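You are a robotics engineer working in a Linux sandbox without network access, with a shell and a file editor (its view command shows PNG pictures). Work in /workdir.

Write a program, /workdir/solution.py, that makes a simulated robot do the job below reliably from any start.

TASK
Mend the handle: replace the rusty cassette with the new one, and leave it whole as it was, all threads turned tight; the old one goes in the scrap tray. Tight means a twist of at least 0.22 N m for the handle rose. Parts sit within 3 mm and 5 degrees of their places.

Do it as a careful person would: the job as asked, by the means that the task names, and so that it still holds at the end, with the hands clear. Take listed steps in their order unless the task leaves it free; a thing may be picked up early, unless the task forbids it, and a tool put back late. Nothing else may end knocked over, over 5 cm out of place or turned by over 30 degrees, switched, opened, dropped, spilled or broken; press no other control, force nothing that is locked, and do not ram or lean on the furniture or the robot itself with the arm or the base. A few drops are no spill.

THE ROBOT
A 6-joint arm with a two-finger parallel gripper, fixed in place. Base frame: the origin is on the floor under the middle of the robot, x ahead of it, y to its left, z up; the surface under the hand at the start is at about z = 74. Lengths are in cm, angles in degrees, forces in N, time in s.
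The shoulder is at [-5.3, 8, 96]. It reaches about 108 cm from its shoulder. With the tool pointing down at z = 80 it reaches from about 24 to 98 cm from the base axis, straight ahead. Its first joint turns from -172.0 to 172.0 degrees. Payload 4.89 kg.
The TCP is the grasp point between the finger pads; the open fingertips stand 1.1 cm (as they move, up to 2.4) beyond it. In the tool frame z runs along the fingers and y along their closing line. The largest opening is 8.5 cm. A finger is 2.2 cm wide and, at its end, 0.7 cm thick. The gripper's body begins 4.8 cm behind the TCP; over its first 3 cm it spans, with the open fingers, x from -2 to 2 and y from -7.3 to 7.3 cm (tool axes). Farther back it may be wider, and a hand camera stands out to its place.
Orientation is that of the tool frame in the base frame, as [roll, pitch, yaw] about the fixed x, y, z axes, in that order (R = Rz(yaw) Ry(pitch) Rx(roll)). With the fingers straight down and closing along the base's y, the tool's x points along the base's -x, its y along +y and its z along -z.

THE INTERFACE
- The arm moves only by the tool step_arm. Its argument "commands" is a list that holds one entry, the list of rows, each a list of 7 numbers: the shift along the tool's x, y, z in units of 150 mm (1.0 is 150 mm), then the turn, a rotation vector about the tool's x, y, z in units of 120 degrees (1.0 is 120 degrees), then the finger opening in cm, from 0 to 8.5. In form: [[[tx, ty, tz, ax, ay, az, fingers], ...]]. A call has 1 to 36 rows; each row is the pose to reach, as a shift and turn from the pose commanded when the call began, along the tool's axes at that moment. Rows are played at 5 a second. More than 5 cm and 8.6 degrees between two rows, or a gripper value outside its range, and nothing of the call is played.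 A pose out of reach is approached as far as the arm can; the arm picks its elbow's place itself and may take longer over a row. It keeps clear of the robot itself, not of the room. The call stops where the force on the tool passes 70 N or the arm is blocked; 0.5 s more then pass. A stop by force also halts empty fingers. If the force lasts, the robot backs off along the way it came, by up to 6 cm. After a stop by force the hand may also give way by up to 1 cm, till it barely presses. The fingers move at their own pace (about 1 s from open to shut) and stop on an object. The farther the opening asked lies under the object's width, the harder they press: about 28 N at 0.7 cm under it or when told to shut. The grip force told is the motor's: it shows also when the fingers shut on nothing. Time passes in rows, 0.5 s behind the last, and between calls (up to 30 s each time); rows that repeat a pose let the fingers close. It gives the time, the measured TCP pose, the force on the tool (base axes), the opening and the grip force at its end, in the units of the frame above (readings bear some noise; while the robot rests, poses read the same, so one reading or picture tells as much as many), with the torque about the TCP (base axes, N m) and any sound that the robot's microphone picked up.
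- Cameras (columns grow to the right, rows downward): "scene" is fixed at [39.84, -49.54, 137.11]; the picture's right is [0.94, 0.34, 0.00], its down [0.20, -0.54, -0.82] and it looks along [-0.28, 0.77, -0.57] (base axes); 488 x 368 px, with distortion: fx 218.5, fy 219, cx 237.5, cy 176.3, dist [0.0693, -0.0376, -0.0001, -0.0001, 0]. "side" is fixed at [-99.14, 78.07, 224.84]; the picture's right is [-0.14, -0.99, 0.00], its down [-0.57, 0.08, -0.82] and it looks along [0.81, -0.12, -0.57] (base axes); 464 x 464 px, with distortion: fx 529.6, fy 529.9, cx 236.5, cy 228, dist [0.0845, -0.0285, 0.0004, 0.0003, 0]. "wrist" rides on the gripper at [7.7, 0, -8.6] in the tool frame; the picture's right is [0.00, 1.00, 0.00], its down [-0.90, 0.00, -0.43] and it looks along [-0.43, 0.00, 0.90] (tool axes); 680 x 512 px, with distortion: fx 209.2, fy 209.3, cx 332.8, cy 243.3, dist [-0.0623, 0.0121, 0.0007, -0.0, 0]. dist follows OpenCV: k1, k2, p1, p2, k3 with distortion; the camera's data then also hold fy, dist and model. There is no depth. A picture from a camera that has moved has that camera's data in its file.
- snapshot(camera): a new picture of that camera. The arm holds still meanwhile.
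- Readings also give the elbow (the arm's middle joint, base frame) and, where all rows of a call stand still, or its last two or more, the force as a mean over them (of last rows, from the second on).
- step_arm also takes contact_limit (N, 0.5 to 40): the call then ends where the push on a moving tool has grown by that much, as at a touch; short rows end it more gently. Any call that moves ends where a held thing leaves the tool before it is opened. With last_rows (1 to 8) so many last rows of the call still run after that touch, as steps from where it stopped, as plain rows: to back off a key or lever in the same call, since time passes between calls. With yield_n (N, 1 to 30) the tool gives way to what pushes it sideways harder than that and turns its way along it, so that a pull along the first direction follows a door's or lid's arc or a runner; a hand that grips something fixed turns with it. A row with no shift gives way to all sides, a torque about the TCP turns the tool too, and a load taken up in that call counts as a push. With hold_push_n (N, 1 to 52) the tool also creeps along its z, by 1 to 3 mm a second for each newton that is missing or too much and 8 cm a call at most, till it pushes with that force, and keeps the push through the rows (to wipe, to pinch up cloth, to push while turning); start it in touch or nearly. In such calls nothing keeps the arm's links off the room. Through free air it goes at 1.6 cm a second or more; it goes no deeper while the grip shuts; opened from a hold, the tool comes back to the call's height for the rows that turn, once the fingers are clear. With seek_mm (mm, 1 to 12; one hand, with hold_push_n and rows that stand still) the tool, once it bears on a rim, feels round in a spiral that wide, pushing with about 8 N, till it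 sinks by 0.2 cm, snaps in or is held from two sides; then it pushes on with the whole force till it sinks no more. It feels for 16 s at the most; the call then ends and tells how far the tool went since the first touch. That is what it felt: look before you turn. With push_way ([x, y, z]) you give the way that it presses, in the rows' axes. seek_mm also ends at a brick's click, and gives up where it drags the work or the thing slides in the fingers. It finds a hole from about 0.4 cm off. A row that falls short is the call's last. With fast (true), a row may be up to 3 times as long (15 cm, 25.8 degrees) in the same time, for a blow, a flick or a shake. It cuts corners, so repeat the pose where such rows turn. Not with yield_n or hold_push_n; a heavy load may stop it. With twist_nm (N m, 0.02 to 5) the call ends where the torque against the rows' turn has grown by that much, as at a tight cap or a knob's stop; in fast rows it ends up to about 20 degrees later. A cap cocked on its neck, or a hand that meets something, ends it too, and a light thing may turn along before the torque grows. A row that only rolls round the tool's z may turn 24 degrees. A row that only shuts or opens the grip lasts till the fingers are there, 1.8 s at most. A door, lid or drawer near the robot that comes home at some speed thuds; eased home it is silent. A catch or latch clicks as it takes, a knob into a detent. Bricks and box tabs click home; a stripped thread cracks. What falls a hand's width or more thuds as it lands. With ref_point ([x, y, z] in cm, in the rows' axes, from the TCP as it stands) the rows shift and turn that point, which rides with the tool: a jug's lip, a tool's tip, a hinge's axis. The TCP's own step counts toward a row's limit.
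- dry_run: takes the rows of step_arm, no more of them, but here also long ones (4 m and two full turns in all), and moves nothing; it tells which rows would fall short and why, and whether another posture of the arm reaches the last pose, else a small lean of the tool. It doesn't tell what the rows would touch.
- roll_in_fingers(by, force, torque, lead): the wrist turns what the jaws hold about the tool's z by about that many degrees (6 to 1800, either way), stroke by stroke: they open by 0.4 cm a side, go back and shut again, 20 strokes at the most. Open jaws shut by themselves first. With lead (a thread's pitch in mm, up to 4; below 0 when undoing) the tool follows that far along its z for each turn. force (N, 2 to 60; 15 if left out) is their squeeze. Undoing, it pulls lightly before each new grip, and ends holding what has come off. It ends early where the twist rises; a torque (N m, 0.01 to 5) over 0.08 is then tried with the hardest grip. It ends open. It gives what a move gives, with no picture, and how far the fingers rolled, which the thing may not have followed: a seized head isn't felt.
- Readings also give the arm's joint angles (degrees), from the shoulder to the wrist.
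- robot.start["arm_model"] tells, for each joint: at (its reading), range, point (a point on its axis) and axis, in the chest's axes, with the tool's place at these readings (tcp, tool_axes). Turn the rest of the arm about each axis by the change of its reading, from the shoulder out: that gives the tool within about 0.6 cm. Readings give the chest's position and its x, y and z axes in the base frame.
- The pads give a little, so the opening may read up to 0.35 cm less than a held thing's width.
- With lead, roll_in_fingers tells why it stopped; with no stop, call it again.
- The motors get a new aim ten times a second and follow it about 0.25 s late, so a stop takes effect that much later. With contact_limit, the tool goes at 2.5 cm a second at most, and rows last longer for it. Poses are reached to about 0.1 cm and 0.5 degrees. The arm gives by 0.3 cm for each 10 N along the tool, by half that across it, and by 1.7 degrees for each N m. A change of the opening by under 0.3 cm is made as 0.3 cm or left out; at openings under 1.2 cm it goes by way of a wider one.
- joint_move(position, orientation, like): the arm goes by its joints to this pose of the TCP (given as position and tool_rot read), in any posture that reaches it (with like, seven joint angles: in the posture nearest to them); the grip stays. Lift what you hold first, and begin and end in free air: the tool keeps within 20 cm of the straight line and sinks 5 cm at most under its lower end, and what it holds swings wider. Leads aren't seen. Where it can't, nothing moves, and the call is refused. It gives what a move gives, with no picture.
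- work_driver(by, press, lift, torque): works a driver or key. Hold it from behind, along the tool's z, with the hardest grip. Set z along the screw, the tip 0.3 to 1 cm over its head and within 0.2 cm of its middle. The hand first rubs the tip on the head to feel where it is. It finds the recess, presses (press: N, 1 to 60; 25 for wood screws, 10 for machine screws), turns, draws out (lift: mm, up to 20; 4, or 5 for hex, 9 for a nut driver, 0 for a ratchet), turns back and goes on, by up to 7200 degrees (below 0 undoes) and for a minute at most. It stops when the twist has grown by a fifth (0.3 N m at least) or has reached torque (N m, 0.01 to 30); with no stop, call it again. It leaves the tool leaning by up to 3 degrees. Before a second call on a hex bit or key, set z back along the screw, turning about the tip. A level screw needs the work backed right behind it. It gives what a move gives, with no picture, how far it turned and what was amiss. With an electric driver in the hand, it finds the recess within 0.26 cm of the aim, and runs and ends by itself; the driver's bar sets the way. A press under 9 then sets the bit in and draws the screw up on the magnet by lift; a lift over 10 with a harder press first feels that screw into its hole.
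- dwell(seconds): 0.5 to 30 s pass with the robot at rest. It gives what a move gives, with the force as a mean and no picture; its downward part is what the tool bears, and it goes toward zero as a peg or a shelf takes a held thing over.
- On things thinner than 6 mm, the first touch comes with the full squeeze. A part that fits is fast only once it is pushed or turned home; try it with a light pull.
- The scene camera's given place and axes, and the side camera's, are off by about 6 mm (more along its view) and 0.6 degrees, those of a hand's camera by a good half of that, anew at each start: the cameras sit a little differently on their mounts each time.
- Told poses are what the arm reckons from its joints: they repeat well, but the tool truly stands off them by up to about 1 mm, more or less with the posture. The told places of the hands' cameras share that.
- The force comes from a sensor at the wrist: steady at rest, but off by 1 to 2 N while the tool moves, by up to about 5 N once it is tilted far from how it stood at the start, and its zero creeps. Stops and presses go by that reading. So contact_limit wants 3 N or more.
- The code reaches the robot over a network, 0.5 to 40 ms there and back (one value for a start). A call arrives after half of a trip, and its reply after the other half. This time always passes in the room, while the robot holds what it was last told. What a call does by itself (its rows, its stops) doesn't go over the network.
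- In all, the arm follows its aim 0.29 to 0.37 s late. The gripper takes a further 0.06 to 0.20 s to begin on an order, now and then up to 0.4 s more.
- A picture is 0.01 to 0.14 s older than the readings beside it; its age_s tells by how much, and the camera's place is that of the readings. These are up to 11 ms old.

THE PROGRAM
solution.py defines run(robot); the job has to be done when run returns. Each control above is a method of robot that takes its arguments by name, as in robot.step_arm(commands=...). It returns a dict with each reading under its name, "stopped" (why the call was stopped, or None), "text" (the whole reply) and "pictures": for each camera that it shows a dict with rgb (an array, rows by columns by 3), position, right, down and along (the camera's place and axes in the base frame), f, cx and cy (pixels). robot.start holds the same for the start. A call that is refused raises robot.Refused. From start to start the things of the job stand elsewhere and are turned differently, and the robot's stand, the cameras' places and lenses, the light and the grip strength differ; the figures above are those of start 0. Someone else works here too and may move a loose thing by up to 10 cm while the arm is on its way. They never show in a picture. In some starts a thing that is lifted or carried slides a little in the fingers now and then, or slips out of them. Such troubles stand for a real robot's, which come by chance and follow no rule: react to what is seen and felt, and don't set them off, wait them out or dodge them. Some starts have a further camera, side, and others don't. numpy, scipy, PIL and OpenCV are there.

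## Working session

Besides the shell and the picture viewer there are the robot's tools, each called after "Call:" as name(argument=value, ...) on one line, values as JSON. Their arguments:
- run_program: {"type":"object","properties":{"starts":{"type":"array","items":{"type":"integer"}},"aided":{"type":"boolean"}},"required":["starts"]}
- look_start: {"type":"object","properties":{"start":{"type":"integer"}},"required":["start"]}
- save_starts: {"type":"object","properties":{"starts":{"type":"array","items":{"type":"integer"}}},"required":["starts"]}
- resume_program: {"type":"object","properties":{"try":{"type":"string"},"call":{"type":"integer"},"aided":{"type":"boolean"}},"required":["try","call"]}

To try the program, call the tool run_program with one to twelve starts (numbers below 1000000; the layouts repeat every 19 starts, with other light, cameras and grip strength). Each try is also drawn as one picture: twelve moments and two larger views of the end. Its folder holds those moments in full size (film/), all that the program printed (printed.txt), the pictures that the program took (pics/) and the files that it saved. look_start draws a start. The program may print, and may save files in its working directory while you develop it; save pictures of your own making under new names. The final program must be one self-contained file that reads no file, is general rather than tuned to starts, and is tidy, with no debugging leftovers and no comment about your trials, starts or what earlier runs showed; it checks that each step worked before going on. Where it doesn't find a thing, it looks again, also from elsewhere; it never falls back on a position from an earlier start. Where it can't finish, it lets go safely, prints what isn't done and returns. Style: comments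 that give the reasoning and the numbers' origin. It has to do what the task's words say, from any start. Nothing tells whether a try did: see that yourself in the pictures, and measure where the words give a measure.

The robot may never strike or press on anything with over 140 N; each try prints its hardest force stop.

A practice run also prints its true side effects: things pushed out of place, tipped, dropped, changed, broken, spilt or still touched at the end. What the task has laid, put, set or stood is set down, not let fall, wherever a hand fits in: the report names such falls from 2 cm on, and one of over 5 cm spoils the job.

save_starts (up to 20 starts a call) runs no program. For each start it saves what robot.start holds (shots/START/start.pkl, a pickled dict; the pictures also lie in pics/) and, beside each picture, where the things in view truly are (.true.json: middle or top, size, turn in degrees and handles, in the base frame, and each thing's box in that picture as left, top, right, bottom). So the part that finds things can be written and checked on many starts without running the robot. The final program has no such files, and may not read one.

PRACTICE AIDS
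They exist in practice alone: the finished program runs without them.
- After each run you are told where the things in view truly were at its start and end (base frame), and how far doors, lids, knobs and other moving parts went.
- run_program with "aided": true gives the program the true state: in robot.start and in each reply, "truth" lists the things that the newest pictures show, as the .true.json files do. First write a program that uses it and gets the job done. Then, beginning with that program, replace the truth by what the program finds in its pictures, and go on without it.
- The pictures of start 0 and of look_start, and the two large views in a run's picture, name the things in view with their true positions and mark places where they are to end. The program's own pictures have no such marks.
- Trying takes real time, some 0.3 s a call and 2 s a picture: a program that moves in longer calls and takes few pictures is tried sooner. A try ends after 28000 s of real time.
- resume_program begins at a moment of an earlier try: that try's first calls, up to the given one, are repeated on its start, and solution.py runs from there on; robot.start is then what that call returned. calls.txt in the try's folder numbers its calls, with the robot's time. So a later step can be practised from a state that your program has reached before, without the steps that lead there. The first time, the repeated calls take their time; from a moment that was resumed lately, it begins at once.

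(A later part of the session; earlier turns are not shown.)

Call:
run_program(starts=[18,6,0,1,4,7,17,9], aided=true)

```text
start 18: the program ran to its end; ended at 1371 s after 669 calls; force stops 0; side effects: none; picture: runs/025_start18/film.png
truly, at the start (base frame, cm): cassette middle [73.3, 39.5, 74.4], turned -78.0 degrees; handle rose middle [65.0, 47.0, 79.3], turned -90.0 degrees; door lever middle [65.0, 41.2, 83.0], turned -90.0 degrees; lev scrap top [65.3, 24.0, 74.4], turned -23.0 degrees; scrap tray middle [65.3, 24.0, 75.5], turned -23.0 degrees
truly, at the end (base frame, cm): cassette middle [51.1, 26.9, 74.4], turned -10.0 degrees; nylon bush middle [39.0, 41.3, 74.6], turned 124.0 degrees; handle rose middle [43.7, 52.9, 76.6], turned -66.0 degrees; door lever middle [62.7, 35.4, 78.1], turned 0.0 degrees; rusty cassette middle [65.0, 47.0, 79.2], turned -90.0 degrees; lev scrap top [63.0, 24.3, 74.4], turned -13.0 degrees; scrap tray middle [63.0, 24.3, 75.5], turned -13.0 degrees; leaflet middle [72.4, 52.8, 82.2], turned -95.0 degrees; lever rest middle [74.0, 74.5, 76.1], turned -90.0 degrees
D take:1027 set_right:1103 fetch:1120 <lambda>:1345 |  [0.1, 0.2, 0.8] 3.91 [66.27, 46.96, 81.87]
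The rose is not in the hand; looking for it.
  [1114s #119] find rose r 18 [-12.79  14.23  -1.59] tilt 59 score 0.66 err [-6.73 35.61  0.15] tilt 59/90 5s
  [1126s #122] find rose r 4 [-12.13  14.59  -1.43] tilt 68 score 0.49 err [-6.06 35.97  0.31] tilt 68/90 8s
   [1145s] DROPPED take:1027 set_right:1103 fetch:1120 <lambda>:1345 |  [-1.0, 0.0, 1.4] 3.95 [79.11, 59.06, 77.72]
The rose is not in the hand; looking for it.
  [1159s #125] find rose r 18 [7.45 0.37 2.37] tilt 137 score 0.54 err [13.51 21.76  4.11] tilt 137/90 5s
  [1172s #128] find rose r 4 [9.37 1.73 3.05] tilt 43 score 0.41 err [15.44 23.12  4.79] tilt 43/90 7s
  [1194s #133] find rose r 38 [ 45.35 -36.52  -2.17] tilt 136 score 0.56 err [ 51.41 -15.13  -0.43] tilt 136/90 8s
  [1213s #136] find rose r 6 [ 45.28 -38.43  -1.92] tilt 90 score 0.29 err [ 51.35 -17.04  -0.18] tilt 90/90 4s
  [1222s #139] find rose r 4 [ 42.45 -38.77  -1.95] tilt 102 score 0.30 err [ 48.51 -17.38  -0.21] tilt 102/90 6s
  [1222s #139] find rose r 38 [ 39.64 -36.32  -2.08] tilt 138 score 0.51 err [ 45.7  -14.93  -0.34] tilt 138/90 7s
  [1241s #142] find rose r 6 [ 34.67 -39.38  -1.95] tilt 101 score 0.44 err [ 40.73 -18.    -0.21] tilt 101/90 4s
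  [1253s #145] find rose r 4 [ 34.59 -38.59  -1.92] tilt 96 score 0.36 err [ 40.66 -17.2   -0.18] tilt 96/90 8s
  [1253s #145] find rose r 38 [24.99 35.91 -2.37] tilt 30 score 0.50 err [31.05 57.3  -0.63] tilt 30/90 8s
  [1281s #148] find rose r 6 [21.22 30.73 -1.84] tilt 95 score 0.14 err [27.28 52.11 -0.1 ] tilt 95/90 5s
   [1293s] DROPPED take:1024 set_right:1103 fetch:1120 <lambda>:1345 | stopped in row 12: the force on the tool changed by as much as was asked; the commanded pose now lie [2.0, 0.1, 1.2] 6.54 [66.9, 37.46, 85.55]
The rose is not in the hand; looking for it.
  [1304s #151] find rose r 18 [6.96 2.62 2.55] tilt 100 score 0.38 err [13.03 24.    4.29] tilt 100/90 4s
  [1316s #154] find rose r 4 [7.99 1.84 2.87] tilt 77 score 0.33 err [14.05 23.23  4.61] tilt 77/90 7s
  [1335s #159] find rose r 38 [ 44.76 -38.94  -2.15] tilt 138 score 0.67 err [ 50.83 -17.56  -0.41] tilt 138/90 8s
  [1349s #162] find rose r 6 [ 48.08 -43.22  -1.66] tilt 95 score 0.60 err [ 54.14 -21.84   0.08] tilt 95/90 5s
  [1357s #165] find rose r 4 [ 45.28 -40.33  -1.62] tilt 88 score 0.71 err [ 51.34 -18.95   0.12] tilt 88/90 8s
FAILED rose Failed('the rose lies where the hand cannot take it')

start 6: the program ran to its end; ended at 723 s after 368 calls; force stops 0; side effects: none; picture: runs/025_start6/film.png
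truly, at the start (base frame, cm): cassette middle [33.7, 71.2, 74.4], turned -99.0 degrees; nylon bush middle [16.3, 89.8, 80.2], turned -45.0 degrees; handle rose middle [16.3, 89.8, 79.3], turned -45.0 degrees; door lever middle [20.3, 85.7, 83.0], turned -45.0 degrees; lev scrap top [45.3, 65.8, 74.4], turned -45.0 degrees
truly, at the end (base frame, cm): cassette middle [20.6, 65.7, 74.4], turned -108.0 degrees; nylon bush middle [11.2, 89.7, 79.0], turned 63.0 degrees; handle rose middle [21.7, 65.2, 75.6], turned 88.0 degrees; door lever middle [22.9, 80.0, 78.1], turned 44.0 degrees; rusty cassette middle [16.3, 89.8, 79.2], turned -45.0 degrees; lev scrap top [45.3, 65.8, 74.4], turned -45.0 degrees; scrap tray middle [45.3, 65.8, 75.5], turned -45.0 degrees; lever rest middle [3.2, 115.6, 76.1], turned -45.0 degrees; leaflet middle [28.2, 115.4, 87.3], turned -51.0 degrees
24] tilt 126/90 5s
  [390s #35] find rose r 4 [-11.2   16.17  -1.62] tilt 51 score 0.56 err [-34.44  29.51   0.18] tilt 51/90 8s
FAILED rose Failed('the rose lies where the hand cannot take it')
  [411s #36] took bush [ -0. -40.  -0.] held [0.82 0.   2.34] tcp [-3.48 -4.57  2.93] [-0.3, 1.6, 2.5] 1.75
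  [428s] TOSS bush [-6.02 -7.2   4.14]
  [443s #39] find bush r 18 [-4.58 -2.77  0.6 ] tilt 3 score 0.83 err [ 0.09 -0.03  0.  ] tilt 3/0 3s
RIGHTED bush
  [475s #43] find new cassette r 18 [22.82 -2.06 -3.85] tilt 4 score 0.64 err [-0.02 -0.03  0.15] tilt 4/0 4s
   yaw err -0.5
  RIGHTED new cassette True
   yaw err -1.0
  [518s #47] took new cassette [ -0. -40.  -0.] held [0.74 0.   2.08] tcp [  3.81 -18.2   -1.9 ] [0.4, 1.8, 2.2] 3.8
  [533s] TOSS new cassette [ 7.1  -0.87  5.84]
  [547s #50] find new cassette r 18 [9.74 1.22 1.47] tilt 37 score 0.73 err [ 0.05 -0.04  0.07] tilt 37/34 4s
   yaw err -9.0
   [573s] DROPPED play:593 follow:608 travel:681 lay:1053 set_right:1109 fetch:1120 <lambda>:1345 | stopped in row 36: the held thing left the tool; the commanded pose is now the measured one [0.3, 0.5, 0.7] 2.51 [8.4, 75.96, 77.68]
The new cassette is not in the hand; looking for it.
  [586s #54] find new cassette r 18 [  4.9  -14.99  -3.9 ] tilt 4 score 0.72 err [ 0.05 -0.01  0.1 ] tilt 4/0 3s
   yaw err -2.0
  [611s #56] confirm new cassette False [ 21.1  -13.37  -4.  ] 0.16 err [ 1.05  0.59 -0.  ] tilt 0/0
  [620s #59] find new cassette r 18 [ 21.21 -13.67  -3.43] tilt 12 score 0.28 err [1.16 0.3  0.57] tilt 12/0 4s
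  [631s #62] find new cassette r 4 [ 21.16 -13.62  -3.49] tilt 10 score 0.29 err [1.11 0.35 0.51] tilt 10/0 4s
  [648s #67] find new cassette r 38 [  7.48 -36.63  -3.06] tilt 148 score 0.33 err [-12.57 -22.67   0.94] tilt 148/0 5s
  [663s #70] find new cassette r 6 [ 0.73 -1.67  1.58] tilt 5 score 0.13 err [-19.32  12.3    5.58] tilt 5/0 3s
  [663s #70] find new cassette r 38 [-24.14  17.95  -2.97] tilt 140 score 0.32 err [-44.19  31.92   1.03] tilt 140/0 5s
  [683s #73] find new cassette r 6 [-25.07  18.07  -2.87] tilt 132 score 0.49 err [-45.12  32.04   1.13] tilt 132/0 3s
FAILED new cassette Failed('the new cassette lies where the hand cannot take it')
  [697s #76] find rose r 18 [-18.81  17.26  -1.7 ] tilt 125 score 0.69 err [-39.99  30.81   1.1 ] tilt 125/180 5s
  [710s #79] find rose r 4 [-20.34  17.01  -1.89] tilt 44 score 0.63 err [-41.52  30.56   0.91] tilt 44/180 8s
FAILED rose Failed('the rose lies where the hand cannot take it')

start 0: the program ran to its end; ended at 1090 s after 524 calls; force stops 0; side effects: none; picture: runs/025_start0/film.png
truly, at the start (base frame, cm): cassette middle [13.9, 72.6, 74.4], turned -123.0 degrees; nylon bush middle [19.8, 86.3, 80.2], turned -45.0 degrees; handle rose middle [19.8, 86.3, 79.3], turned -45.0 degrees; door lever middle [23.9, 82.2, 83.0], turned -45.0 degrees; lev scrap top [25.7, 64.6, 74.4], turned -136.0 degrees; scrap tray middle [25.7, 64.6, 75.5], turned -136.0 degrees
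truly, at the end (base frame, cm): cassette middle [19.0, 73.4, 74.4], turned 156.0 degrees; nylon bush middle [9.7, 71.7, 74.8], turned 55.0 degrees; handle rose middle [12.2, 69.0, 74.8], turned -115.0 degrees; door lever middle [23.2, 73.2, 77.9], turned 63.0 degrees; rusty cassette middle [19.8, 86.3, 79.2], turned -45.0 degrees; lev scrap top [26.0, 64.4, 74.4], turned -135.0 degrees; scrap tray middle [26.0, 64.4, 75.5], turned -135.0 degrees; lever rest middle [6.7, 112.1, 76.1], turned -45.0 degrees
anged by as much as was asked; the commanded pose now lies [3.4, 1.0, 4.5] 5.13 [17.01, 74.02, 76.11]
The new cassette is not in the hand; looking for it.
  [851s #97] find new cassette r 18 [ 8.37 -9.54 -4.02] tilt 178 score 0.94 err [-0.1   0.04  0.01] tilt 178/180 3s
   [871s] DROPPED take:1027 set_right:1103 fetch:1120 back:1340 |  [2.2, 1.1, 0.9] 2.51 [15.87, 73.66, 76.67]
The new cassette is not in the hand; looking for it.
  [887s #100] find new cassette r 18 [ 8.52 -9.56 -3.94] tilt 174 score 0.95 err [-0.08  0.03  0.09] tilt 174/180 3s
   [905s] DROPPED take:1024 set_right:1103 fetch:1120 back:1340 | stopped in row 5: the force on the tool changed by as much as was asked; the commanded pose now lies [2.9, 1.0, 2.0] 5.13 [16.97, 73.97, 76.13]
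The new cassette is not in the hand; looking for it.
  [920s #103] find new cassette r 18 [ 8.52 -9.58 -3.98] tilt 176 score 0.95 err [-0.08  0.01  0.05] tilt 176/180 3s
   [940s] DROPPED take:1027 set_right:1103 fetch:1120 back:1340 |  [2.4, 0.6, 1.1] 2.51 [15.58, 73.52, 76.5]
The new cassette is not in the hand; looking for it.
  [956s #106] find new cassette r 18 [ 8.54 -9.59 -3.96] tilt 178 score 0.94 err [-0.06 -0.01  0.07] tilt 178/180 4s
   [975s] DROPPED take:1024 set_right:1103 fetch:1120 back:1340 | stopped in row 5: the force on the tool changed by as much as was asked; the commanded pose now lies [3.8, 0.6, 3.6] 5.13 [16.78, 73.92, 76.13]
The new cassette is not in the hand; looking for it.
  [990s #109] find new cassette r 18 [ 8.53 -9.59 -4.  ] tilt 176 score 0.95 err [-0.07 -0.01  0.03] tilt 176/180 4s
   [1009s] DROPPED take:1024 set_right:1103 fetch:1120 back:1340 | stopped in row 5: the force on the tool changed by as much as was asked; the commanded pose now lies [2.8, 1.3, 1.9] 5.13 [16.79, 73.92, 76.14]
The new cassette is not in the hand; looking for it.
  [1025s #112] find new cassette r 18 [ 8.53 -9.57 -4.02] tilt 177 score 0.94 err [-0.08  0.01  0.01] tilt 177/180 4s
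   [1045s] DROPPED take:1027 set_right:1103 fetch:1120 back:1340 |  [2.2, 1.8, 1.0] 2.51 [15.9, 73.61, 76.52]
The new cassette is not in the hand; looking for it.
FAILED new cassette Failed('the new cassette could not be handled')
  [1064s #115] find rose r 18 [-12.45  23.34  -1.79] tilt 124 score 0.64 err [-19.47  40.92   1.84] tilt 124/180 5s
  [1078s #118] find rose r 4 [-12.4   23.26  -1.69] tilt 124 score 0.59 err [-19.42  40.84   1.94] tilt 124/180 8s
FAILED rose Failed('the rose lies where the hand cannot take it')

start 1: the program ran to its end; ended at 1492 s after 748 calls; force stops 0; side effects: none; picture: runs/025_start1/film.png
truly, at the start (base frame, cm): cassette middle [30.0, 61.3, 74.4], turned 157.0 degrees; nylon bush middle [12.7, 79.2, 80.2], turned -45.0 degrees; handle rose middle [12.7, 79.2, 79.3], turned -45.0 degrees; door lever middle [16.8, 75.1, 83.0], turned -45.0 degrees; lev scrap top [41.7, 55.2, 74.4], turned -45.0 degrees; scrap tray middle [41.7, 55.2, 75.5], turned -45.0 degrees
truly, at the end (base frame, cm): cassette middle [16.8, 55.2, 74.4], turned -61.0 degrees; nylon bush middle [7.4, 62.4, 74.6], turned -179.0 degrees; handle rose middle [2.4, 61.7, 74.8], turned 113.0 degrees; door lever middle [20.2, 68.8, 78.1], turned 49.0 degrees; rusty cassette middle [12.7, 79.2, 79.2], turned -45.0 degrees; lev scrap top [41.7, 55.2, 74.4], turned -45.0 degrees; leaflet middle [30.7, 97.3, 87.3], turned -49.0 degrees; scrap tray middle [41.7, 55.2, 75.5], turned -45.0 degrees; lever rest middle [-0.4, 105.0, 76.1], turned -45.0 degrees
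:1024 set_right:1103 fetch:1120 back:1340 | stopped in row 7: the force on the tool changed by as much as was asked; the commanded pose now lies [0.7, 3.0, 1.2] 6.51 [2.76, 63.28, 76.93]
The rose is not in the hand; looking for it.
  [1334s #170] find rose r 18 [  5.2  -19.64  -3.49] tilt 179 score 0.87 err [-0.09  0.02  0.08] tilt 179/180 5s
   [1348s] DROPPED take:1024 set_right:1103 fetch:1120 back:1340 | stopped in row 7: the force on the tool changed by as much as was asked; the commanded pose now lies [0.7, 2.3, -2.3] 6.51 [2.8, 63.14, 77.0]
The rose is not in the hand; looking for it.
  [1362s #173] find rose r 18 [  5.21 -19.66  -3.46] tilt 180 score 0.88 err [-0.08 -0.    0.11] tilt 180/180 5s
   [1376s] DROPPED take:1024 set_right:1103 fetch:1120 back:1340 | stopped in row 7: the force on the tool changed by as much as was asked; the commanded pose now lies [0.7, 2.9, -2.2] 6.51 [2.81, 63.22, 76.93]
The rose is not in the hand; looking for it.
  [1391s #176] find rose r 18 [  5.21 -19.66  -3.45] tilt 180 score 0.86 err [-0.08  0.    0.12] tilt 180/180 5s
   [1402s] DROPPED take:1024 set_right:1103 fetch:1120 back:1340 | stopped in row 3: the force on the tool changed by as much as was asked; the commanded pose now lies [-1.9, 1.1, 0.5] 6.51 [4.74, 62.08, 79.65]
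The rose is not in the hand; looking for it.
  [1415s #179] find rose r 18 [  5.2  -19.65  -3.54] tilt 180 score 0.86 err [-0.08  0.02  0.03] tilt 180/180 5s
   [1428s] DROPPED take:1024 set_right:1103 fetch:1120 back:1340 | stopped in row 2: the force on the tool changed by as much as was asked; the commanded pose now lies [-3.1, -1.2, 5.5] 6.51 [4.48, 62.27, 80.17]
The rose is not in the hand; looking for it.
  [1442s #182] find rose r 18 [  5.2  -19.66  -3.44] tilt 179 score 0.88 err [-0.08  0.    0.13] tilt 179/180 5s
   [1455s] DROPPED take:1024 set_right:1103 fetch:1120 back:1340 | stopped in row 2: the force on the tool changed by as much as was asked; the commanded pose now lies [-6.3, -2.5, 11.5] 6.51 [4.75, 62.57, 80.25]
The rose is not in the hand; looking for it.
  [1470s #185] find rose r 18 [  5.2  -19.66  -3.52] tilt 180 score 0.87 err [-0.09  0.01  0.05] tilt 180/180 4s
   [1482s] DROPPED take:1024 set_right:1103 fetch:1120 back:1340 | stopped in row 2: the force on the tool changed by as much as was asked; the commanded pose now lies [-4.8, -2.2, 7.9] 6.51 [4.64, 62.43, 80.17]
The rose is not in the hand; looking for it.
FAILED rose Failed('the rose could not be handled')

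start 4: the program crashed; ended at 668 s after 331 calls; force stops 0; side effects: none; picture: runs/025_start4/film.png
truly, at the start (base frame, cm): cassette middle [33.8, 70.7, 74.4], turned 173.0 degrees; handle rose middle [16.3, 75.7, 79.3], turned -45.0 degrees; door lever middle [20.3, 71.6, 83.0], turned -45.0 degrees; lev scrap top [30.5, 48.4, 74.4], turned 113.0 degrees
truly, at the end (base frame, cm): cassette middle [20.3, 51.7, 74.4], turned -139.0 degrees; nylon bush middle [-1.0, 80.2, 74.6], turned -51.0 degrees; handle rose middle [7.5, 62.5, 76.6], turned -61.0 degrees; door lever middle [22.8, 66.0, 78.1], turned 45.0 degrees; rusty cassette middle [16.3, 75.7, 79.2], turned -45.0 degrees; lev scrap top [30.5, 48.4, 74.4], turned 113.0 degrees
^^^^^^^^^^^^^^^^^^^^^^^^^^^^^^^^^^^^^^^^^^^^^^^^^^^^^^^^^^^^^^^^^^^^^^^^^^^^^^^^^^^^^^^^^^^^^^^
  File "solution.py", line 1257, in persist
    if step(part):
       ~~~~^^^^^^
  File "solution.py", line 1345, in <lambda>
    job.persist(lambda p: (job.fetch(p), job.lay_level(job.bench.at(*p.park,0) if p is not job.cassette else job.bench.at(20,-14,-4.4)), job.confirm(p))[2],part)
                           ~~~~~~~~~^^^
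  File "solution.py", line 1115, in fetch
    self.locate(part)
    ~~~~~~~~~~~^^^^^^
  File "solution.py", line 924, in locate
    self.search(part)
    ~~~~~~~~~~~^^^^^^
  File "solution.py", line 895, in search
    views = views[-2:] + self.views_of(centre, (-100, -35, 35))
                         ~~~~~~~~~~~~~^^^^^^^^^^^^^^^^^^^^^^^^^
  File "solution.py", line 853, in views_of
    return [self.look_from(tcp + rot("z", heading) @ vec(1.5, 0, 0), tool_axes(heading)) for heading in headings]
            ~~~~~~~~~~~~~~^^^^^^^^^^^^^^^^^^^^^^^^^^^^^^^^^^^^^^^^^^^^^^^^^^^^^^^^^^^^^^
  File "solution.py", line 656, in look_from
    self.travel(tcp, axes, rest=1, opening=None if self.arm.held_width else 8.5)
    ~~~~~~~~~~~^^^^^^^^^^^^^^^^^^^^^^^^^^^^^^^^^^^^^^^^^^^^^^^^^^^^^^^^^^^^^^^^^
  File "solution.py", line 683, in travel
    stopped = arm.move(vec(*tcp[:2], max(tcp[2], heights[-1])), axes, step=step, rest=rest)
  File "solution.py", line 613, in move
    return self.follow(self.path(tcp, axes, step, swing), **options)
           ~~~~~~~~~~~^^^^^^^^^^^^^^^^^^^^^^^^^^^^^^^^^^^^^^^^^^^^^^
  File "solution.py", line 608, in follow
    return any(self.play(poses[k:k + size], **limits) for k in range(0, len(poses), size))
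  File "solution.py", line 608, in <genexpr>
    return any(self.play(poses[k:k + size], **limits) for k in range(0, len(poses), size))
               ~~~~~~~~~^^^^^^^^^^^^^^^^^^^^^^^^^^^^^
  File "solution.py", line 1378, in g
    t=_time.process_time(); r=f(self,*a,**k); after(self,r,_time.process_time()-t,*a,**k); return r
                              ~^^^^^^^^^^^^^
  File "solution.py", line 580, in play
    self.reading = self.robot.step_arm(commands=[np.array(rows).tolist()], **limits)
                   ~~~~~~~~~~~~~~~~~~~^^^^^^^^^^^^^^^^^^^^^^^^^^^^^^^^^^^^^^^^^^^^^^
           ~~~~~~~~~~~~^^
Refused: row 1 steps farther than a row can; nothing moved

start 7: the program ran to its end; ended at 978 s after 476 calls; force stops 0; side effects: none; picture: runs/025_start7/film.png
truly, at the start (base frame, cm): cassette middle [39.0, 68.0, 74.4], turned 34.0 degrees; nylon bush middle [19.8, 72.1, 80.2], turned -45.0 degrees; handle rose middle [19.8, 72.1, 79.3], turned -45.0 degrees; door lever middle [23.9, 68.0, 83.0], turned -45.0 degrees; lev scrap top [33.2, 49.4, 74.4], turned -115.0 degrees; scrap tray middle [33.2, 49.4, 75.5], turned -115.0 degrees
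truly, at the end (base frame, cm): cassette middle [30.2, 56.8, 75.8], turned 169.0 degrees; nylon bush middle [14.7, 72.3, 79.0], turned -45.0 degrees; handle rose middle [39.1, 61.7, 74.8], turned 64.0 degrees; door lever middle [26.4, 62.7, 78.1], turned 45.0 degrees; rusty cassette middle [19.8, 72.1, 79.2], turned -45.0 degrees; lev scrap top [33.4, 49.1, 74.4], turned -117.0 degrees; scrap tray middle [33.4, 49.1, 75.5], turned -117.0 degrees; lever rest middle [6.7, 97.9, 76.1], turned -45.0 degrees
  [787s] DROPPED take:1024 set_right:1103 fetch:1120 back:1340 | stopped in row 6: the force on the tool changed by as much as was asked; the commanded pose now lies [-2.6, -3.1, -0.3] 6.52 [40.37, 61.82, 76.01]
The rose is not in the hand; looking for it.
  [801s #74] find rose r 18 [21.04  6.27 -3.53] tilt 179 score 0.84 err [-0.09  0.04 -0.02] tilt 179/180 5s
   [817s] DROPPED take:1024 set_right:1103 fetch:1120 back:1340 | stopped in row 6: the force on the tool changed by as much as was asked; the commanded pose now lies [-2.5, -3.2, 0.0] 6.52 [40.5, 61.82, 76.08]
The rose is not in the hand; looking for it.
  [830s #77] find rose r 18 [21.06  6.27 -3.45] tilt 178 score 0.86 err [-0.07  0.05  0.06] tilt 178/180 5s
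   [847s] DROPPED take:1024 set_right:1103 fetch:1120 back:1340 | stopped in row 6: the force on the tool changed by as much as was asked; the commanded pose now lies [-2.4, -2.8, 0.0] 6.52 [40.44, 61.75, 76.06]
The rose is not in the hand; looking for it.
  [861s #80] find rose r 18 [21.04  6.27 -3.52] tilt 179 score 0.85 err [-0.08  0.04 -0.01] tilt 179/180 5s
   [878s] DROPPED take:1024 set_right:1103 fetch:1120 back:1340 | stopped in row 6: the force on the tool changed by as much as was asked; the commanded pose now lies [-3.2, -2.7, 0.9] 6.52 [40.53, 61.81, 76.03]
The rose is not in the hand; looking for it.
  [891s #83] find rose r 18 [21.06  6.28 -3.53] tilt 180 score 0.84 err [-0.06  0.06 -0.02] tilt 180/180 5s
   [907s] DROPPED take:1024 set_right:1103 fetch:1120 back:1340 | stopped in row 6: the force on the tool changed by as much as was asked; the commanded pose now lies [-3.0, -3.1, -0.2] 6.52 [40.32, 61.84, 76.07]
The rose is not in the hand; looking for it.
  [921s #86] find rose r 18 [21.04  6.25 -3.5 ] tilt 179 score 0.86 err [-0.09  0.03  0.01] tilt 179/180 5s
   [937s] DROPPED take:1024 set_right:1103 fetch:1120 back:1340 | stopped in row 6: the force on the tool changed by as much as was asked; the commanded pose now lies [-2.5, -3.0, -1.0] 6.52 [40.45, 61.79, 76.04]
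The rose is not in the hand; looking for it.
  [951s #89] find rose r 18 [21.04  6.26 -3.45] tilt 179 score 0.85 err [-0.08  0.04  0.06] tilt 179/180 5s
   [967s] DROPPED take:1024 set_right:1103 fetch:1120 back:1340 | stopped in row 6: the force on the tool changed by as much as was asked; the commanded pose now lies [-3.4, -3.2, 0.0] 6.52 [40.53, 61.83, 76.06]
The rose is not in the hand; looking for it.
FAILED rose Failed('the rose could not be handled')

start 17: the program ran to its end; ended at 1392 s after 655 calls; force stops 0; side effects: none; picture: runs/025_start17/film.png
truly, at the start (base frame, cm): cassette middle [3.0, 55.6, 74.4], turned 33.0 degrees; nylon bush middle [9.2, 75.7, 80.2], turned -45.0 degrees; handle rose middle [9.2, 75.7, 79.3], turned -45.0 degrees; door lever middle [13.3, 71.6, 83.0], turned -45.0 degrees; lev scrap top [38.2, 51.6, 74.4], turned -45.0 degrees; scrap tray middle [38.2, 51.6, 75.5], turned -45.0 degrees; leaflet middle [39.0, 85.5, 87.3], turned -57.0 degrees
truly, at the end (base frame, cm): cassette middle [45.6, 65.2, 75.9], turned 28.0 degrees; nylon bush middle [8.1, 65.0, 74.6], turned -179.0 degrees; handle rose middle [15.8, 50.1, 74.8], turned 25.0 degrees; door lever middle [15.6, 65.7, 78.1], turned 45.0 degrees; rusty cassette middle [9.2, 75.7, 79.2], turned -45.0 degrees; lev scrap top [38.3, 51.6, 74.4], turned -46.0 degrees; scrap tray middle [38.3, 51.6, 75.5], turned -46.0 degrees; lever rest middle [-3.9, 101.5, 76.1], turned -45.0 degrees
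<lambda>:1345 | stopped in row 6: the force on the tool changed by as much as was asked; the commanded pose now lies [-0.8, 1.1, 0.6] 6.51 [16.74, 51.04, 76.09]
The rose is not in the hand; looking for it.
  [1224s #172] find rose r 18 [ 22.75 -13.36  -3.53] tilt 179 score 0.86 err [-0.1   0.07  0.03] tilt 179/180 5s
   [1238s] DROPPED take:1024 set_right:1103 fetch:1120 <lambda>:1345 | stopped in row 6: the force on the tool changed by as much as was asked; the commanded pose now lies [-1.4, 0.7, 0.2] 6.51 [16.6, 50.92, 76.08]
The rose is not in the hand; looking for it.
  [1252s #175] find rose r 18 [ 22.74 -13.37  -3.51] tilt 178 score 0.86 err [-0.12  0.06  0.05] tilt 178/180 4s
   [1266s] DROPPED take:1024 set_right:1103 fetch:1120 <lambda>:1345 | stopped in row 6: the force on the tool changed by as much as was asked; the commanded pose now lies [-3.1, 0.1, 2.9] 6.51 [16.74, 51.01, 76.05]
The rose is not in the hand; looking for it.
  [1281s #178] find rose r 18 [ 22.75 -13.37  -3.49] tilt 179 score 0.88 err [-0.11  0.05  0.07] tilt 179/180 5s
   [1295s] DROPPED take:1024 set_right:1103 fetch:1120 <lambda>:1345 | stopped in row 6: the force on the tool changed by as much as was asked; the commanded pose now lies [-1.3, 1.7, 0.1] 6.51 [16.76, 51.05, 76.09]
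The rose is not in the hand; looking for it.
  [1310s #181] find rose r 18 [ 22.73 -13.37  -3.52] tilt 179 score 0.87 err [-0.13  0.05  0.04] tilt 179/180 5s
   [1324s] DROPPED take:1024 set_right:1103 fetch:1120 <lambda>:1345 | stopped in row 6: the force on the tool changed by as much as was asked; the commanded pose now lies [-2.6, 0.1, 3.9] 6.51 [16.71, 51.04, 76.1]
The rose is not in the hand; looking for it.
  [1339s #184] find rose r 18 [ 22.75 -13.37  -3.51] tilt 179 score 0.87 err [-0.11  0.05  0.05] tilt 179/180 5s
   [1353s] DROPPED take:1024 set_right:1103 fetch:1120 <lambda>:1345 | stopped in row 6: the force on the tool changed by as much as was asked; the commanded pose now lies [-2.1, 0.8, 1.2] 6.51 [16.81, 51.13, 76.08]
The rose is not in the hand; looking for it.
  [1368s #187] find rose r 18 [ 22.74 -13.38  -3.47] tilt 180 score 0.87 err [-0.12  0.04  0.09] tilt 180/180 5s
   [1382s] DROPPED take:1024 set_right:1103 fetch:1120 <lambda>:1345 | stopped in row 6: the force on the tool changed by as much as was asked; the commanded pose now lies [-1.7, 1.6, -0.1] 6.51 [16.77, 51.04, 76.1]
The rose is not in the hand; looking for it.
FAILED rose Failed('the rose could not be handled')

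start 9: the program ran to its end; ended at 966 s after 487 calls; force stops 1, the hardest at 70 N; side effects: none; picture: runs/025_start9/film.png
truly, at the start (base frame, cm): cassette middle [25.1, 76.7, 74.4], turned -10.0 degrees; handle rose middle [12.7, 72.1, 79.3], turned -45.0 degrees; door lever middle [16.8, 68.0, 83.0], turned -45.0 degrees; lev scrap top [41.7, 48.1, 74.4], turned -45.0 degrees; scrap tray middle [41.7, 48.1, 75.5], turned -45.0 degrees
truly, at the end (base frame, cm): cassette middle [6.3, 59.5, 74.4], turned 63.0 degrees; nylon bush middle [6.7, 59.6, 75.4], turned -99.0 degrees; handle rose middle [17.2, 67.3, 79.2], turned -173.0 degrees; door lever middle [19.3, 62.3, 78.1], turned 45.0 degrees; rusty cassette middle [12.7, 72.1, 79.2], turned -45.0 degrees; lev scrap top [41.7, 48.1, 74.4], turned -45.0 degrees; scrap tray middle [41.7, 48.1, 75.5], turned -45.0 degrees; lever rest middle [-0.4, 97.9, 76.1], turned -45.0 degrees
  3.96 -17.44  -3.84] tilt 170 score 0.27 err [ 0.18 -0.03  0.16] tilt 170/180 3s
  [659s #64] find new cassette r 4 [  3.92 -17.43  -3.87] tilt 171 score 0.26 err [ 0.14 -0.02  0.13] tilt 171/180 5s
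  [679s #69] find new cassette r 38 [23.06 20.51 -2.77] tilt 132 score 0.25 err [19.28 37.93  1.23] tilt 132/180 6s
  [693s #72] find new cassette r 6 [23.3  20.19 -2.64] tilt 74 score 0.13 err [19.52 37.61  1.36] tilt 74/180 2s
  [693s #72] find new cassette r 38 [  8.6  -36.26  -3.26] tilt 149 score 0.39 err [  4.82 -18.85   0.74] tilt 149/180 5s
  [712s #75] find new cassette r 6 [ 0.37 -1.25  1.49] tilt 1 score 0.12 err [-3.41 16.16  5.49] tilt 1/180 3s
  [712s #75] find new cassette r 38 [15.69 21.74 -2.51] tilt 131 score 0.30 err [11.91 39.16  1.49] tilt 131/180 5s
  [731s #78] find new cassette r 6 [15.88 21.61 -2.66] tilt 73 score 0.14 err [12.1  39.02  1.34] tilt 73/180 3s
  [747s #83] find new cassette r 38 [  4.03 -17.41  -3.94] tilt 175 score 0.23 err [0.25 0.   0.06] tilt 175/180 6s
  [761s #86] find new cassette r 6 [  4.01 -17.48  -3.8 ] tilt 169 score 0.25 err [ 0.23 -0.07  0.2 ] tilt 169/180 3s
  [771s #89] find new cassette r 4 [  3.94 -17.43  -3.86] tilt 171 score 0.27 err [ 0.16 -0.02  0.14] tilt 171/180 5s
  [771s #89] find new cassette r 38 [  2.26 -37.93  -2.83] tilt 35 score 0.28 err [ -1.52 -20.52   1.17] tilt 35/180 6s
  [790s #92] find new cassette r 6 [ 0.01 -1.06  1.38] tilt 2 score 0.15 err [-3.77 16.35  5.38] tilt 2/180 3s
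  [802s #95] find new cassette r 4 [-0.04 -0.    1.04] tilt 0 score 0.09 err [-3.82 17.41  5.04] tilt 0/180 5s
  [802s #95] find new cassette r 38 [ -4.04 -37.58  -2.85] tilt 129 score 0.17 err [ -7.82 -20.17   1.15] tilt 129/180 6s
  [822s #98] find new cassette r 6 [ -5.25 -38.84  -2.34] tilt 89 score 0.22 err [ -9.03 -21.43   1.66] tilt 89/180 3s
  [832s #101] find new cassette r 4 [ -6.1  -39.13  -2.55] tilt 101 score 0.21 err [ -9.89 -21.72   1.45] tilt 101/180 5s
FAILED new cassette Failed('the new cassette was not found')
  [853s #102] took rose [ 75. -40.  -0.] held [ 0.63 -0.    1.78] tcp [ 6.85 -0.14  2.57] [0.4, -1.0, 0.7] 5.17
  [865s] TOSS rose [-4.72  4.05  6.73]
  [880s #105] find rose r 18 [-5.8   3.61  0.87] tilt 177 score 0.69 err [0.11 0.06 0.07] tilt 177/180 5s
  [900s #105] took rose [115.  70.  -0.] held [-0.75  0.    0.86] tcp [-6.33  3.4   1.81] [-1.3, 1.6, 0.2] 5.17
  [932s #108] find rose r 18 [  3.76 -19.19  -2.9 ] tilt 16 score 0.87 err [ 0.06 -0.01  0.1 ] tilt 16/15 5s
RIGHTED rose
```

```bash
cd /workdir; for s in 1 17; do echo == $s; grep -v "not in the hand\|^Done" runs/025_start$s/printed.txt | sed 's/the force on the tool changed.*now lies\?/../; s/<lambda>:1345//; s/fetch:1120//' | cut -c1-150 | head -62; done
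```

```text
== 1
  [32s #7] door [12.68 79.27 78.37] 314.6 mount [-0.14  0.7   0.14 -0.05  0.09  0.34] [-0.02  0.07 -0.03]
  [32s #7] find scrap tray r 38 [37.42  3.35 -4.4 ] tilt 0 score 0.71 err [-0.1  -0.4  -0.03] tilt 0/0 8s
  [32s #7] find new cassette r 38 [24.89 -0.42 -4.03] tilt 3 score 0.51 err [-0.07 -0.12 -0.06] tilt 3/0 7s
  [201s #13] took bush [  0. -40.  -0.] held [0.82 0.   2.34] tcp [-3.59 -4.54  2.94] [-0.1, -1.3, 3.1] 1.81
  [218s] TOSS bush [2.5 0.3 7.8]
  [232s #16] find bush r 18 [ 0.68 10.58 -3.75] tilt 4 score 0.63 err [-0.02  0.    0.02] tilt 4/0 4s
  [243s #19] find bush r 4 [ 0.62 10.62 -3.75] tilt 2 score 0.59 err [-0.08  0.05  0.02] tilt 2/0 6s
RIGHTED bush
   yaw err -3.5
  [288s #22] took new cassette [  0. -40.  -0.] held [0.71 0.   2.07] tcp [24.86 -1.09 -1.91] [-0.3, -1.9, 2.7] 3.77
  [303s] TOSS new cassette [1.72 1.59 8.83]
  [316s #25] find new cassette r 18 [-4.08 13.7  -3.86] tilt 9 score 0.70 err [-0.02  0.12  0.11] tilt 9/0 4s
  [328s #28] find new cassette r 4 [-4.11 13.69 -3.88] tilt 9 score 0.68 err [-0.05  0.11  0.09] tilt 9/0 5s
   yaw err 1.0
  [344s #29] took new cassette [ -5. -10.  -0.] held [ 0.78 -0.    1.95] tcp [-4.12 14.08 -1.93] [0.2, -0.6, 1.2] 3.77
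  [379s #32] find new cassette r 18 [  3.86 -17.4   -3.7 ] tilt 5 score 0.63 err [-0.06 -0.06  0.27] tilt 5/0 4s
   yaw err 3.0
RIGHTED new cassette
  [422s #35] took rose [ 75. -40.  -0.] held [ 0.64 -0.    1.74] tcp [ 6.66 -0.08  2.51] [-1.4, -1.1, 2.1] 5.14
  [433s] TOSS rose [ 5.59 -1.7   6.42]
  [448s #38] find rose r 18 [ 4.94 -2.78  0.99] tilt 179 score 0.72 err [-0.17 -0.02  0.16] tilt 179/180 5s
  [487s #41] find rose r 18 [  3.85 -17.34  -3.43] tilt 179 score 0.88 err [ -1.26 -14.57  -4.26] tilt 179/180 5s
   [502s] DROPPED take:1024 set_right:1103   | stopped in row 7: .. [1.2, 1.0, -1.9] 6.47 [1.97, 64.75, 77.17]
  [515s #44] find rose r 18 [  3.82 -17.4   -3.53] tilt 179 score 0.88 err [-0.11 -0.07  0.04] tilt 179/180 5s
   [532s] DROPPED take:1024 set_right:1103   | stopped in row 3: .. [1.6, 1.4, -1.9] 6.47 [2.4, 64.86, 76.09]
  [545s #47] find rose r 18 [  3.8  -17.49  -3.45] tilt 180 score 0.87 err [-0.13 -0.01  0.12] tilt 180/180 5s
   [562s] DROPPED take:1024 set_right:1103   | stopped in row 3: .. [1.5, 1.3, -2.0] 6.47 [2.37, 64.79, 76.12]
  [574s #50] find rose r 18 [  3.8  -17.55  -3.47] tilt 179 score 0.87 err [-0.06  0.    0.1 ] tilt 179/180 5s
   [592s] DROPPED take:1024 set_right:1103   | stopped in row 5: .. [1.9, 0.6, -1.5] 6.47 [1.99, 65.29, 76.11]
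  [604s #53] find rose r 18 [  3.8  -17.55  -3.45] tilt 179 score 0.88 err [-0.06 -0.    0.11] tilt 179/180 5s
   [621s] DROPPED take:1024 set_right:1103   | stopped in row 3: .. [0.9, 1.2, -1.4] 6.47 [2.35, 64.76, 76.11]
  [634s #56] find rose r 18 [  3.79 -17.64  -3.45] tilt 179 score 0.88 err [-0.07 -0.09  0.12] tilt 179/180 4s
   [650s] DROPPED take:1024 set_right:1103   | stopped in row 3: .. [2.0, 1.5, -0.2] 6.47 [2.17, 64.83, 76.1]
  [663s #59] find rose r 18 [  3.79 -17.65  -3.46] tilt 179 score 0.86 err [-0.07 -0.1   0.11] tilt 179/180 5s
   [679s] DROPPED take:1024 set_right:1103   | stopped in row 3: .. [1.4, 1.0, -1.9] 6.47 [2.07, 64.73, 76.13]
FAILED rose Failed('the rose could not be handled')
  [699s #60] took bush [  0. -40.  -0.] held [ 0.87 -0.    2.4 ] tcp [-3.71 -4.43  3.02] [-0.2, -1.0, 4.6] 1.81
  [712s] TOSS bush [ 6.43 -7.62  4.95]
  [725s #63] find bush r 18 [  7.79 -15.35  -3.75] tilt 2 score 0.49 err [-0.09 -0.02  0.02] tilt 2/0 3s
  [735s #66] find bush r 4 [  7.75 -15.32  -3.71] tilt 4 score 0.50 err [-0.12  0.01  0.06] tilt 4/0 5s
   [746s] DROPPED take:1024 fetch:1123  | stopped in row 4: .. [0.4, -0.1, 1.3] 3.07 [7.26, 62.95, 77.92]
  [758s #69] find bush r 18 [  5.26 -37.09  -3.14] tilt 134 score 0.55 err [ -2.62 -21.76   0.63] tilt 134/0 3s
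  [771s #72] find bush r 4 [ 12.16 -38.03  -2.5 ] tilt 83 score 0.07 err [  4.29 -22.7    1.27] tilt 83/0 5s
  [789s #77] find bush r 38 [  7.78 -15.35  -3.67] tilt 1 score 0.56 err [-0.09 -0.02  0.1 ] tilt 1/0 6s
  [803s #80] find bush r 6 [  7.81 -15.34  -3.74] tilt 2 score 0.50 err [-0.06 -0.01  0.03] tilt 2/0 3s
   [813s] DROPPED take:1024 fetch:1123  | stopped in row 4: .. [0.1, -0.6, 1.0] 3.07 [7.25, 62.97, 77.91]
  [825s #83] find bush r 18 [ 10.32 -37.48  -3.5 ] tilt 134 score 0.75 err [  2.45 -22.15   0.27] tilt 134/0 4s
  [838s #86] find bush r 4 [ 16.74 -38.31  -2.68] tilt 82 score 0.14 err [  8.87 -22.98   1.09] tilt 82/0 6s
  [857s #91] find bush r 38 [  7.78 -15.34  -3.7 ] tilt 1 score 0.57 err [-0.09 -0.01  0.07] tilt 1/0 6s
  [871s #94] find bush r 6 [  7.83 -15.34  -3.72] tilt 2 score 0.52 err [-0.05 -0.01  0.05] tilt 2/0 4s
   [881s] DROPPED take:1024 fetch:1123  | stopped in row 4: .. [0.6, -0.4, 0.9] 3.11 [7.29, 62.99, 77.92]
  [894s #97] find bush r 18 [  9.98 -37.32  -3.31] tilt 134 score 0.68 err [  2.11 -21.99   0.46] tilt 134/0 3s
  [905s #100] find bush r 4 [ 17.06 -40.25  -2.63] tilt 88 score 0.09 err [  9.19 -24.92   1.14] tilt 88/0 5s
  [924s #105] find bush r 38 [  7.78 -15.34  -3.7 ] tilt 2 score 0.56 err [-0.09 -0.01  0.07] tilt 2/0 6s
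  [938s #108] find bush r 6 [  7.82 -15.35  -3.73] tilt 6 score 0.53 err [-0.05 -0.02  0.04] tilt 6/0 4s
   [948s] DROPPED take:1024 fetch:1123  | stopped in row 4: .. [0.4, -0.3, 1.5] 3.07 [7.25, 62.97, 77.92]
  [961s #111] find bush r 18 [  7.25 -38.04  -2.63] tilt 46 score 0.55 err [ -0.62 -22.71   1.14] tilt 46/0 4s
  [974s #114] find bush r 4 [ 12.17 -38.1   -2.41] tilt 80 score 0.20 err [  4.3  -22.77   1.36] tilt 80/0 6s
  [995s #119] find bush r 38 [  7.77 -15.34  -3.73] tilt 1 score 0.55 err [-0.1  -0.01  0.04] tilt 1/0 6s
  [1009s #122] find bush r 6 [  7.81 -15.34  -3.67] tilt 0 score 0.47 err [-0.06 -0.01  0.1 ] tilt 0/0 4s
   [1019s] DROPPED take:1024 fetch:1123  | stopped in row 4: .. [0.7, 0.1, 0.9] 3.11 [7.31, 62.94, 77.94]
  [1032s #125] find bush r 18 [  7.56 -37.49  -3.51] tilt 134 score 0.73 err [ -0.31 -22.16   0.26] tilt 134/0 4s
== 17
  [33s #7] touch +0.13 [-0.1, 0.5, -1.1]
  [34s #7] door [ 9.18 75.77 78.36] 314.9 mount [-0.04  0.05 -0.59  0.06  0.25 -0.  ] [-0.02  0.07 -0.04]
  [34s #7] find scrap tray r 38 [37.4   3.38 -4.4 ] tilt 0 score 0.74 err [-0.2  -0.12 -0.04] tilt 0/0 8s
  [34s #7] find new cassette r 38 [  9.87 -18.59  -3.97] tilt 4 score 0.61 err [-0.06  0.02 -0.01] tilt 4/0 7s
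   [68s] STOP stopped in row 14: .. on the row's line, as far along as the tool got {'contact_limit': 15} [1.2, -0.6, 0.0]
   [72s] DROPPED play:593 follow:608 travel:681 lay:1053 park_lever:1078 take_off:1207 | stopped in row 14: the held thing left the tool; the commande
  [85s #10] find lever r 18 [15.56  1.59  0.28] tilt 50 score 0.45 err [ 0.21  0.05 -0.05] tilt 50/50 11s
  [103s #13] find lever r 4 [15.35  1.64  0.23] tilt 49 score 0.54 err [ 0.01  0.11 -0.1 ] tilt 49/50 16s
  [133s #13] took lever [ 87. -30.  -0.] held [-1.48  0.    1.65] tcp [17.46  1.56  0.9 ] [-0.6, -0.3, -1.4] 1.89
  [315s #22] took bush [  0. -40.  -0.] held [0.75 0.   2.32] tcp [-3.63 -4.51  2.86] [-1.1, -0.2, -1.5] 1.8
  [330s] TOSS bush [10.26 -9.92  8.07]
  [344s #25] find bush r 18 [ 6.85 -8.36 -3.77] tilt 4 score 0.52 err [-0.02  0.   -0.01] tilt 4/0 4s
FAILED bush Failed('the bush lies where the hand cannot take it')
   yaw err -2.8
   [361s] DROPPED take:1027 toss:1328 run:1344 <module>:74 _run_code:88 _run_module_as_main:203 |  [0.2, -1.3, 1.8] 2.52 [2.52, 55.07, 76.51]
FAILED new cassette Dropped()
  [378s #28] took rose [ 60. -40.  -0.] held [0.63 0.   1.69] tcp [ 6.51 -0.19  2.5 ] [-1.6, 0.2, -2.3] 5.16
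  [392s] TOSS rose [ 10.46 -10.4    7.24]
  [406s #31] find rose r 18 [ 9.82 -2.64  4.19] tilt 73 score 0.39 err [ 0.26 10.25  5.95] tilt 73/90 5s
  [419s #34] find rose r 4 [10.27 -2.32  4.23] tilt 78 score 0.34 err [ 0.71 10.57  5.99] tilt 78/90 8s
  [442s #39] find rose r 38 [-9.43 29.09 -1.88] tilt 108 score 0.55 err [-18.99  41.98  -0.12] tilt 108/90 8s
  [460s #42] find rose r 6 [-5.35 22.28 -1.68] tilt 78 score 0.33 err [-14.91  35.16   0.08] tilt 78/90 5s
  [473s #45] find rose r 4 [-1.46 21.23 -1.58] tilt 68 score 0.52 err [-11.02  34.11   0.18] tilt 68/90 8s
   [491s] DROPPED take:1027 set_right:1103   |  [-0.7, -0.6, 0.8] 3.93 [22.75, 91.46, 77.58]
  [506s #48] find rose r 18 [13.77 18.89 -1.79] tilt 97 score 0.50 err [ 4.21 31.77 -0.03] tilt 97/90 5s
  [519s #51] find rose r 4 [12.1  19.25 -1.84] tilt 83 score 0.46 err [ 2.54 32.13 -0.08] tilt 83/90 7s
   [536s] DROPPED take:1024 set_right:1103   | stopped in row 4: .. [-0.6, 0.0, -0.3] 6.51 [31.17, 80.72, 85.57]
  [550s #54] find rose r 18 [37.93 20.06 -1.59] tilt 112 score 0.62 err [28.37 32.94  0.17] tilt 112/90 4s
  [564s #57] find rose r 4 [31.82 18.55 -1.53] tilt 67 score 0.27 err [22.26 31.43  0.23] tilt 67/90 8s
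  [586s #62] find rose r 38 [-11.44  29.75  -1.76] tilt 110 score 0.61 err [-21.    42.63   0.  ] tilt 110/90 8s
  [604s #65] find rose r 6 [-8.71 36.89 -1.67] tilt 95 score 0.43 err [-18.28  49.78   0.09] tilt 95/90 4s
  [618s #68] find rose r 4 [-12.75  38.86  -1.81] tilt 103 score 0.50 err [-22.31  51.74  -0.05] tilt 103/90 8s
FAILED rose Failed('the rose lies where the hand cannot take it')
  [637s #71] find bush r 18 [ 6.79 -8.32 -3.84] tilt 3 score 0.44 err [-0.07  0.04 -0.08] tilt 3/0 3s
  [648s #74] find bush r 4 [ 6.79 -8.35 -3.75] tilt 3 score 0.43 err [-0.08  0.01  0.01] tilt 3/0 6s
  [669s #79] find bush r 38 [ 6.76 -8.39 -3.62] tilt 5 score 0.47 err [-0.1  -0.02  0.14] tilt 5/0 6s
  [683s #82] find bush r 6 [ 6.77 -8.36 -3.83] tilt 4 score 0.43 err [-0.09  0.01 -0.07] tilt 4/0 3s
  [694s #85] find bush r 4 [ 6.8  -8.38 -3.75] tilt 4 score 0.45 err [-0.06 -0.02  0.01] tilt 4/0 6s
  [694s #85] find bush r 38 [ 28.66 -36.35  -2.59] tilt 46 score 0.44 err [ 21.79 -27.99   1.17] tilt 46/0 6s
  [711s #88] find bush r 6 [ 29.68 -40.94  -2.08] tilt 90 score 0.81 err [ 22.81 -32.58   1.68] tilt 90/0 4s
FAILED bush Failed('the bush lies where the hand cannot take it')
  [726s #91] find new cassette r 18 [  0.51 -22.2   -3.89] tilt 7 score 0.57 err [-0.09  0.1   0.07] tilt 7/0 3s
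  [737s #94] find new cassette r 4 [  0.54 -22.22  -3.9 ] tilt 2 score 0.58 err [-0.06  0.09  0.06] tilt 2/0 5s
   yaw err -1.7
  RIGHTED new cassette True
   yaw err -3.0
  [771s #98] took new cassette [  0. -40.  -0.] held [ 0.69 -0.    2.12] tcp [  2.96 -18.28  -1.9 ] [-2.2, -0.3, 0.5] 3.75
  [784s] TOSS new cassette [14.57 -1.73  5.94]
  [798s #101] find new cassette r 18 [23.88 16.52 -2.69] tilt 131 score 0.31 err [-9.31 -1.83 -0.23] tilt 131/90 3s
  [809s #104] find new cassette r 4 [27.78 15.75 -2.63] tilt 75 score 0.10 err [-5.41 -2.59 -0.17] tilt 75/90 5s
  [830s #109] find new cassette r 38 [  6.95 -37.13  -3.08] tilt 149 score 0.43 err [-26.24 -55.48  -0.62] tilt 149/90 6s
  [846s #112] find new cassette r 6 [  7.47 -37.28  -2.62] tilt 91 score 0.18 err [-25.72 -55.63  -0.16] tilt 91/90 3s
  [857s #115] find new cassette r 4 [ 0.66 -0.02  4.51] tilt 22 score 0.17 err [-32.53 -18.37   6.97] tilt 22/90 5s
  [857s #115] find new cassette r 38 [44.56  3.   -1.4 ] tilt 149 score 0.33 err [ 11.37 -15.35   1.06] tilt 149/90 6s
  [879s #118] find new cassette r 6 [44.74  2.79  0.08] tilt 71 score 0.06 err [ 11.55 -15.55   2.54] tilt 71/90 3s
  [879s #118] find new cassette r 38 [21.73 15.98 -3.03] tilt 39 score 0.28 err [-11.46  -2.37  -0.57] tilt 39/90 6s
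  [897s #121] find new cassette r 6 [0.62 0.15 1.49] tilt 178 score 0.20 err [-32.57 -18.19   3.95] tilt 178/90 3s
  [908s #124] find new cassette r 4 [-0.21 -0.15  1.47] tilt 2 score 0.06 err [-33.4  -18.49   3.93] tilt 2/90 5s
  [925s #129] find new cassette r 38 [-11.35  25.88  -2.67] tilt 107 score 0.40 err [-44.54   7.54  -0.21] tilt 107/90 6s
  [940s #132] find new cassette r 6 [-0.   -0.03  0.87] tilt 0 score 0.23 err [-33.19 -18.38   3.33] tilt 0/90 3s
  [950s #135] find new cassette r 4 [-0.03 -0.01  0.94] tilt 1 score 0.11 err [-33.22 -18.36   3.4 ] tilt 1/90 5s
  [950s #135] find new cassette r 38 [-19.13   9.47  -2.94] tilt 47 score 0.38 err [-52.32  -8.88  -0.48] tilt 47/90 6s
```

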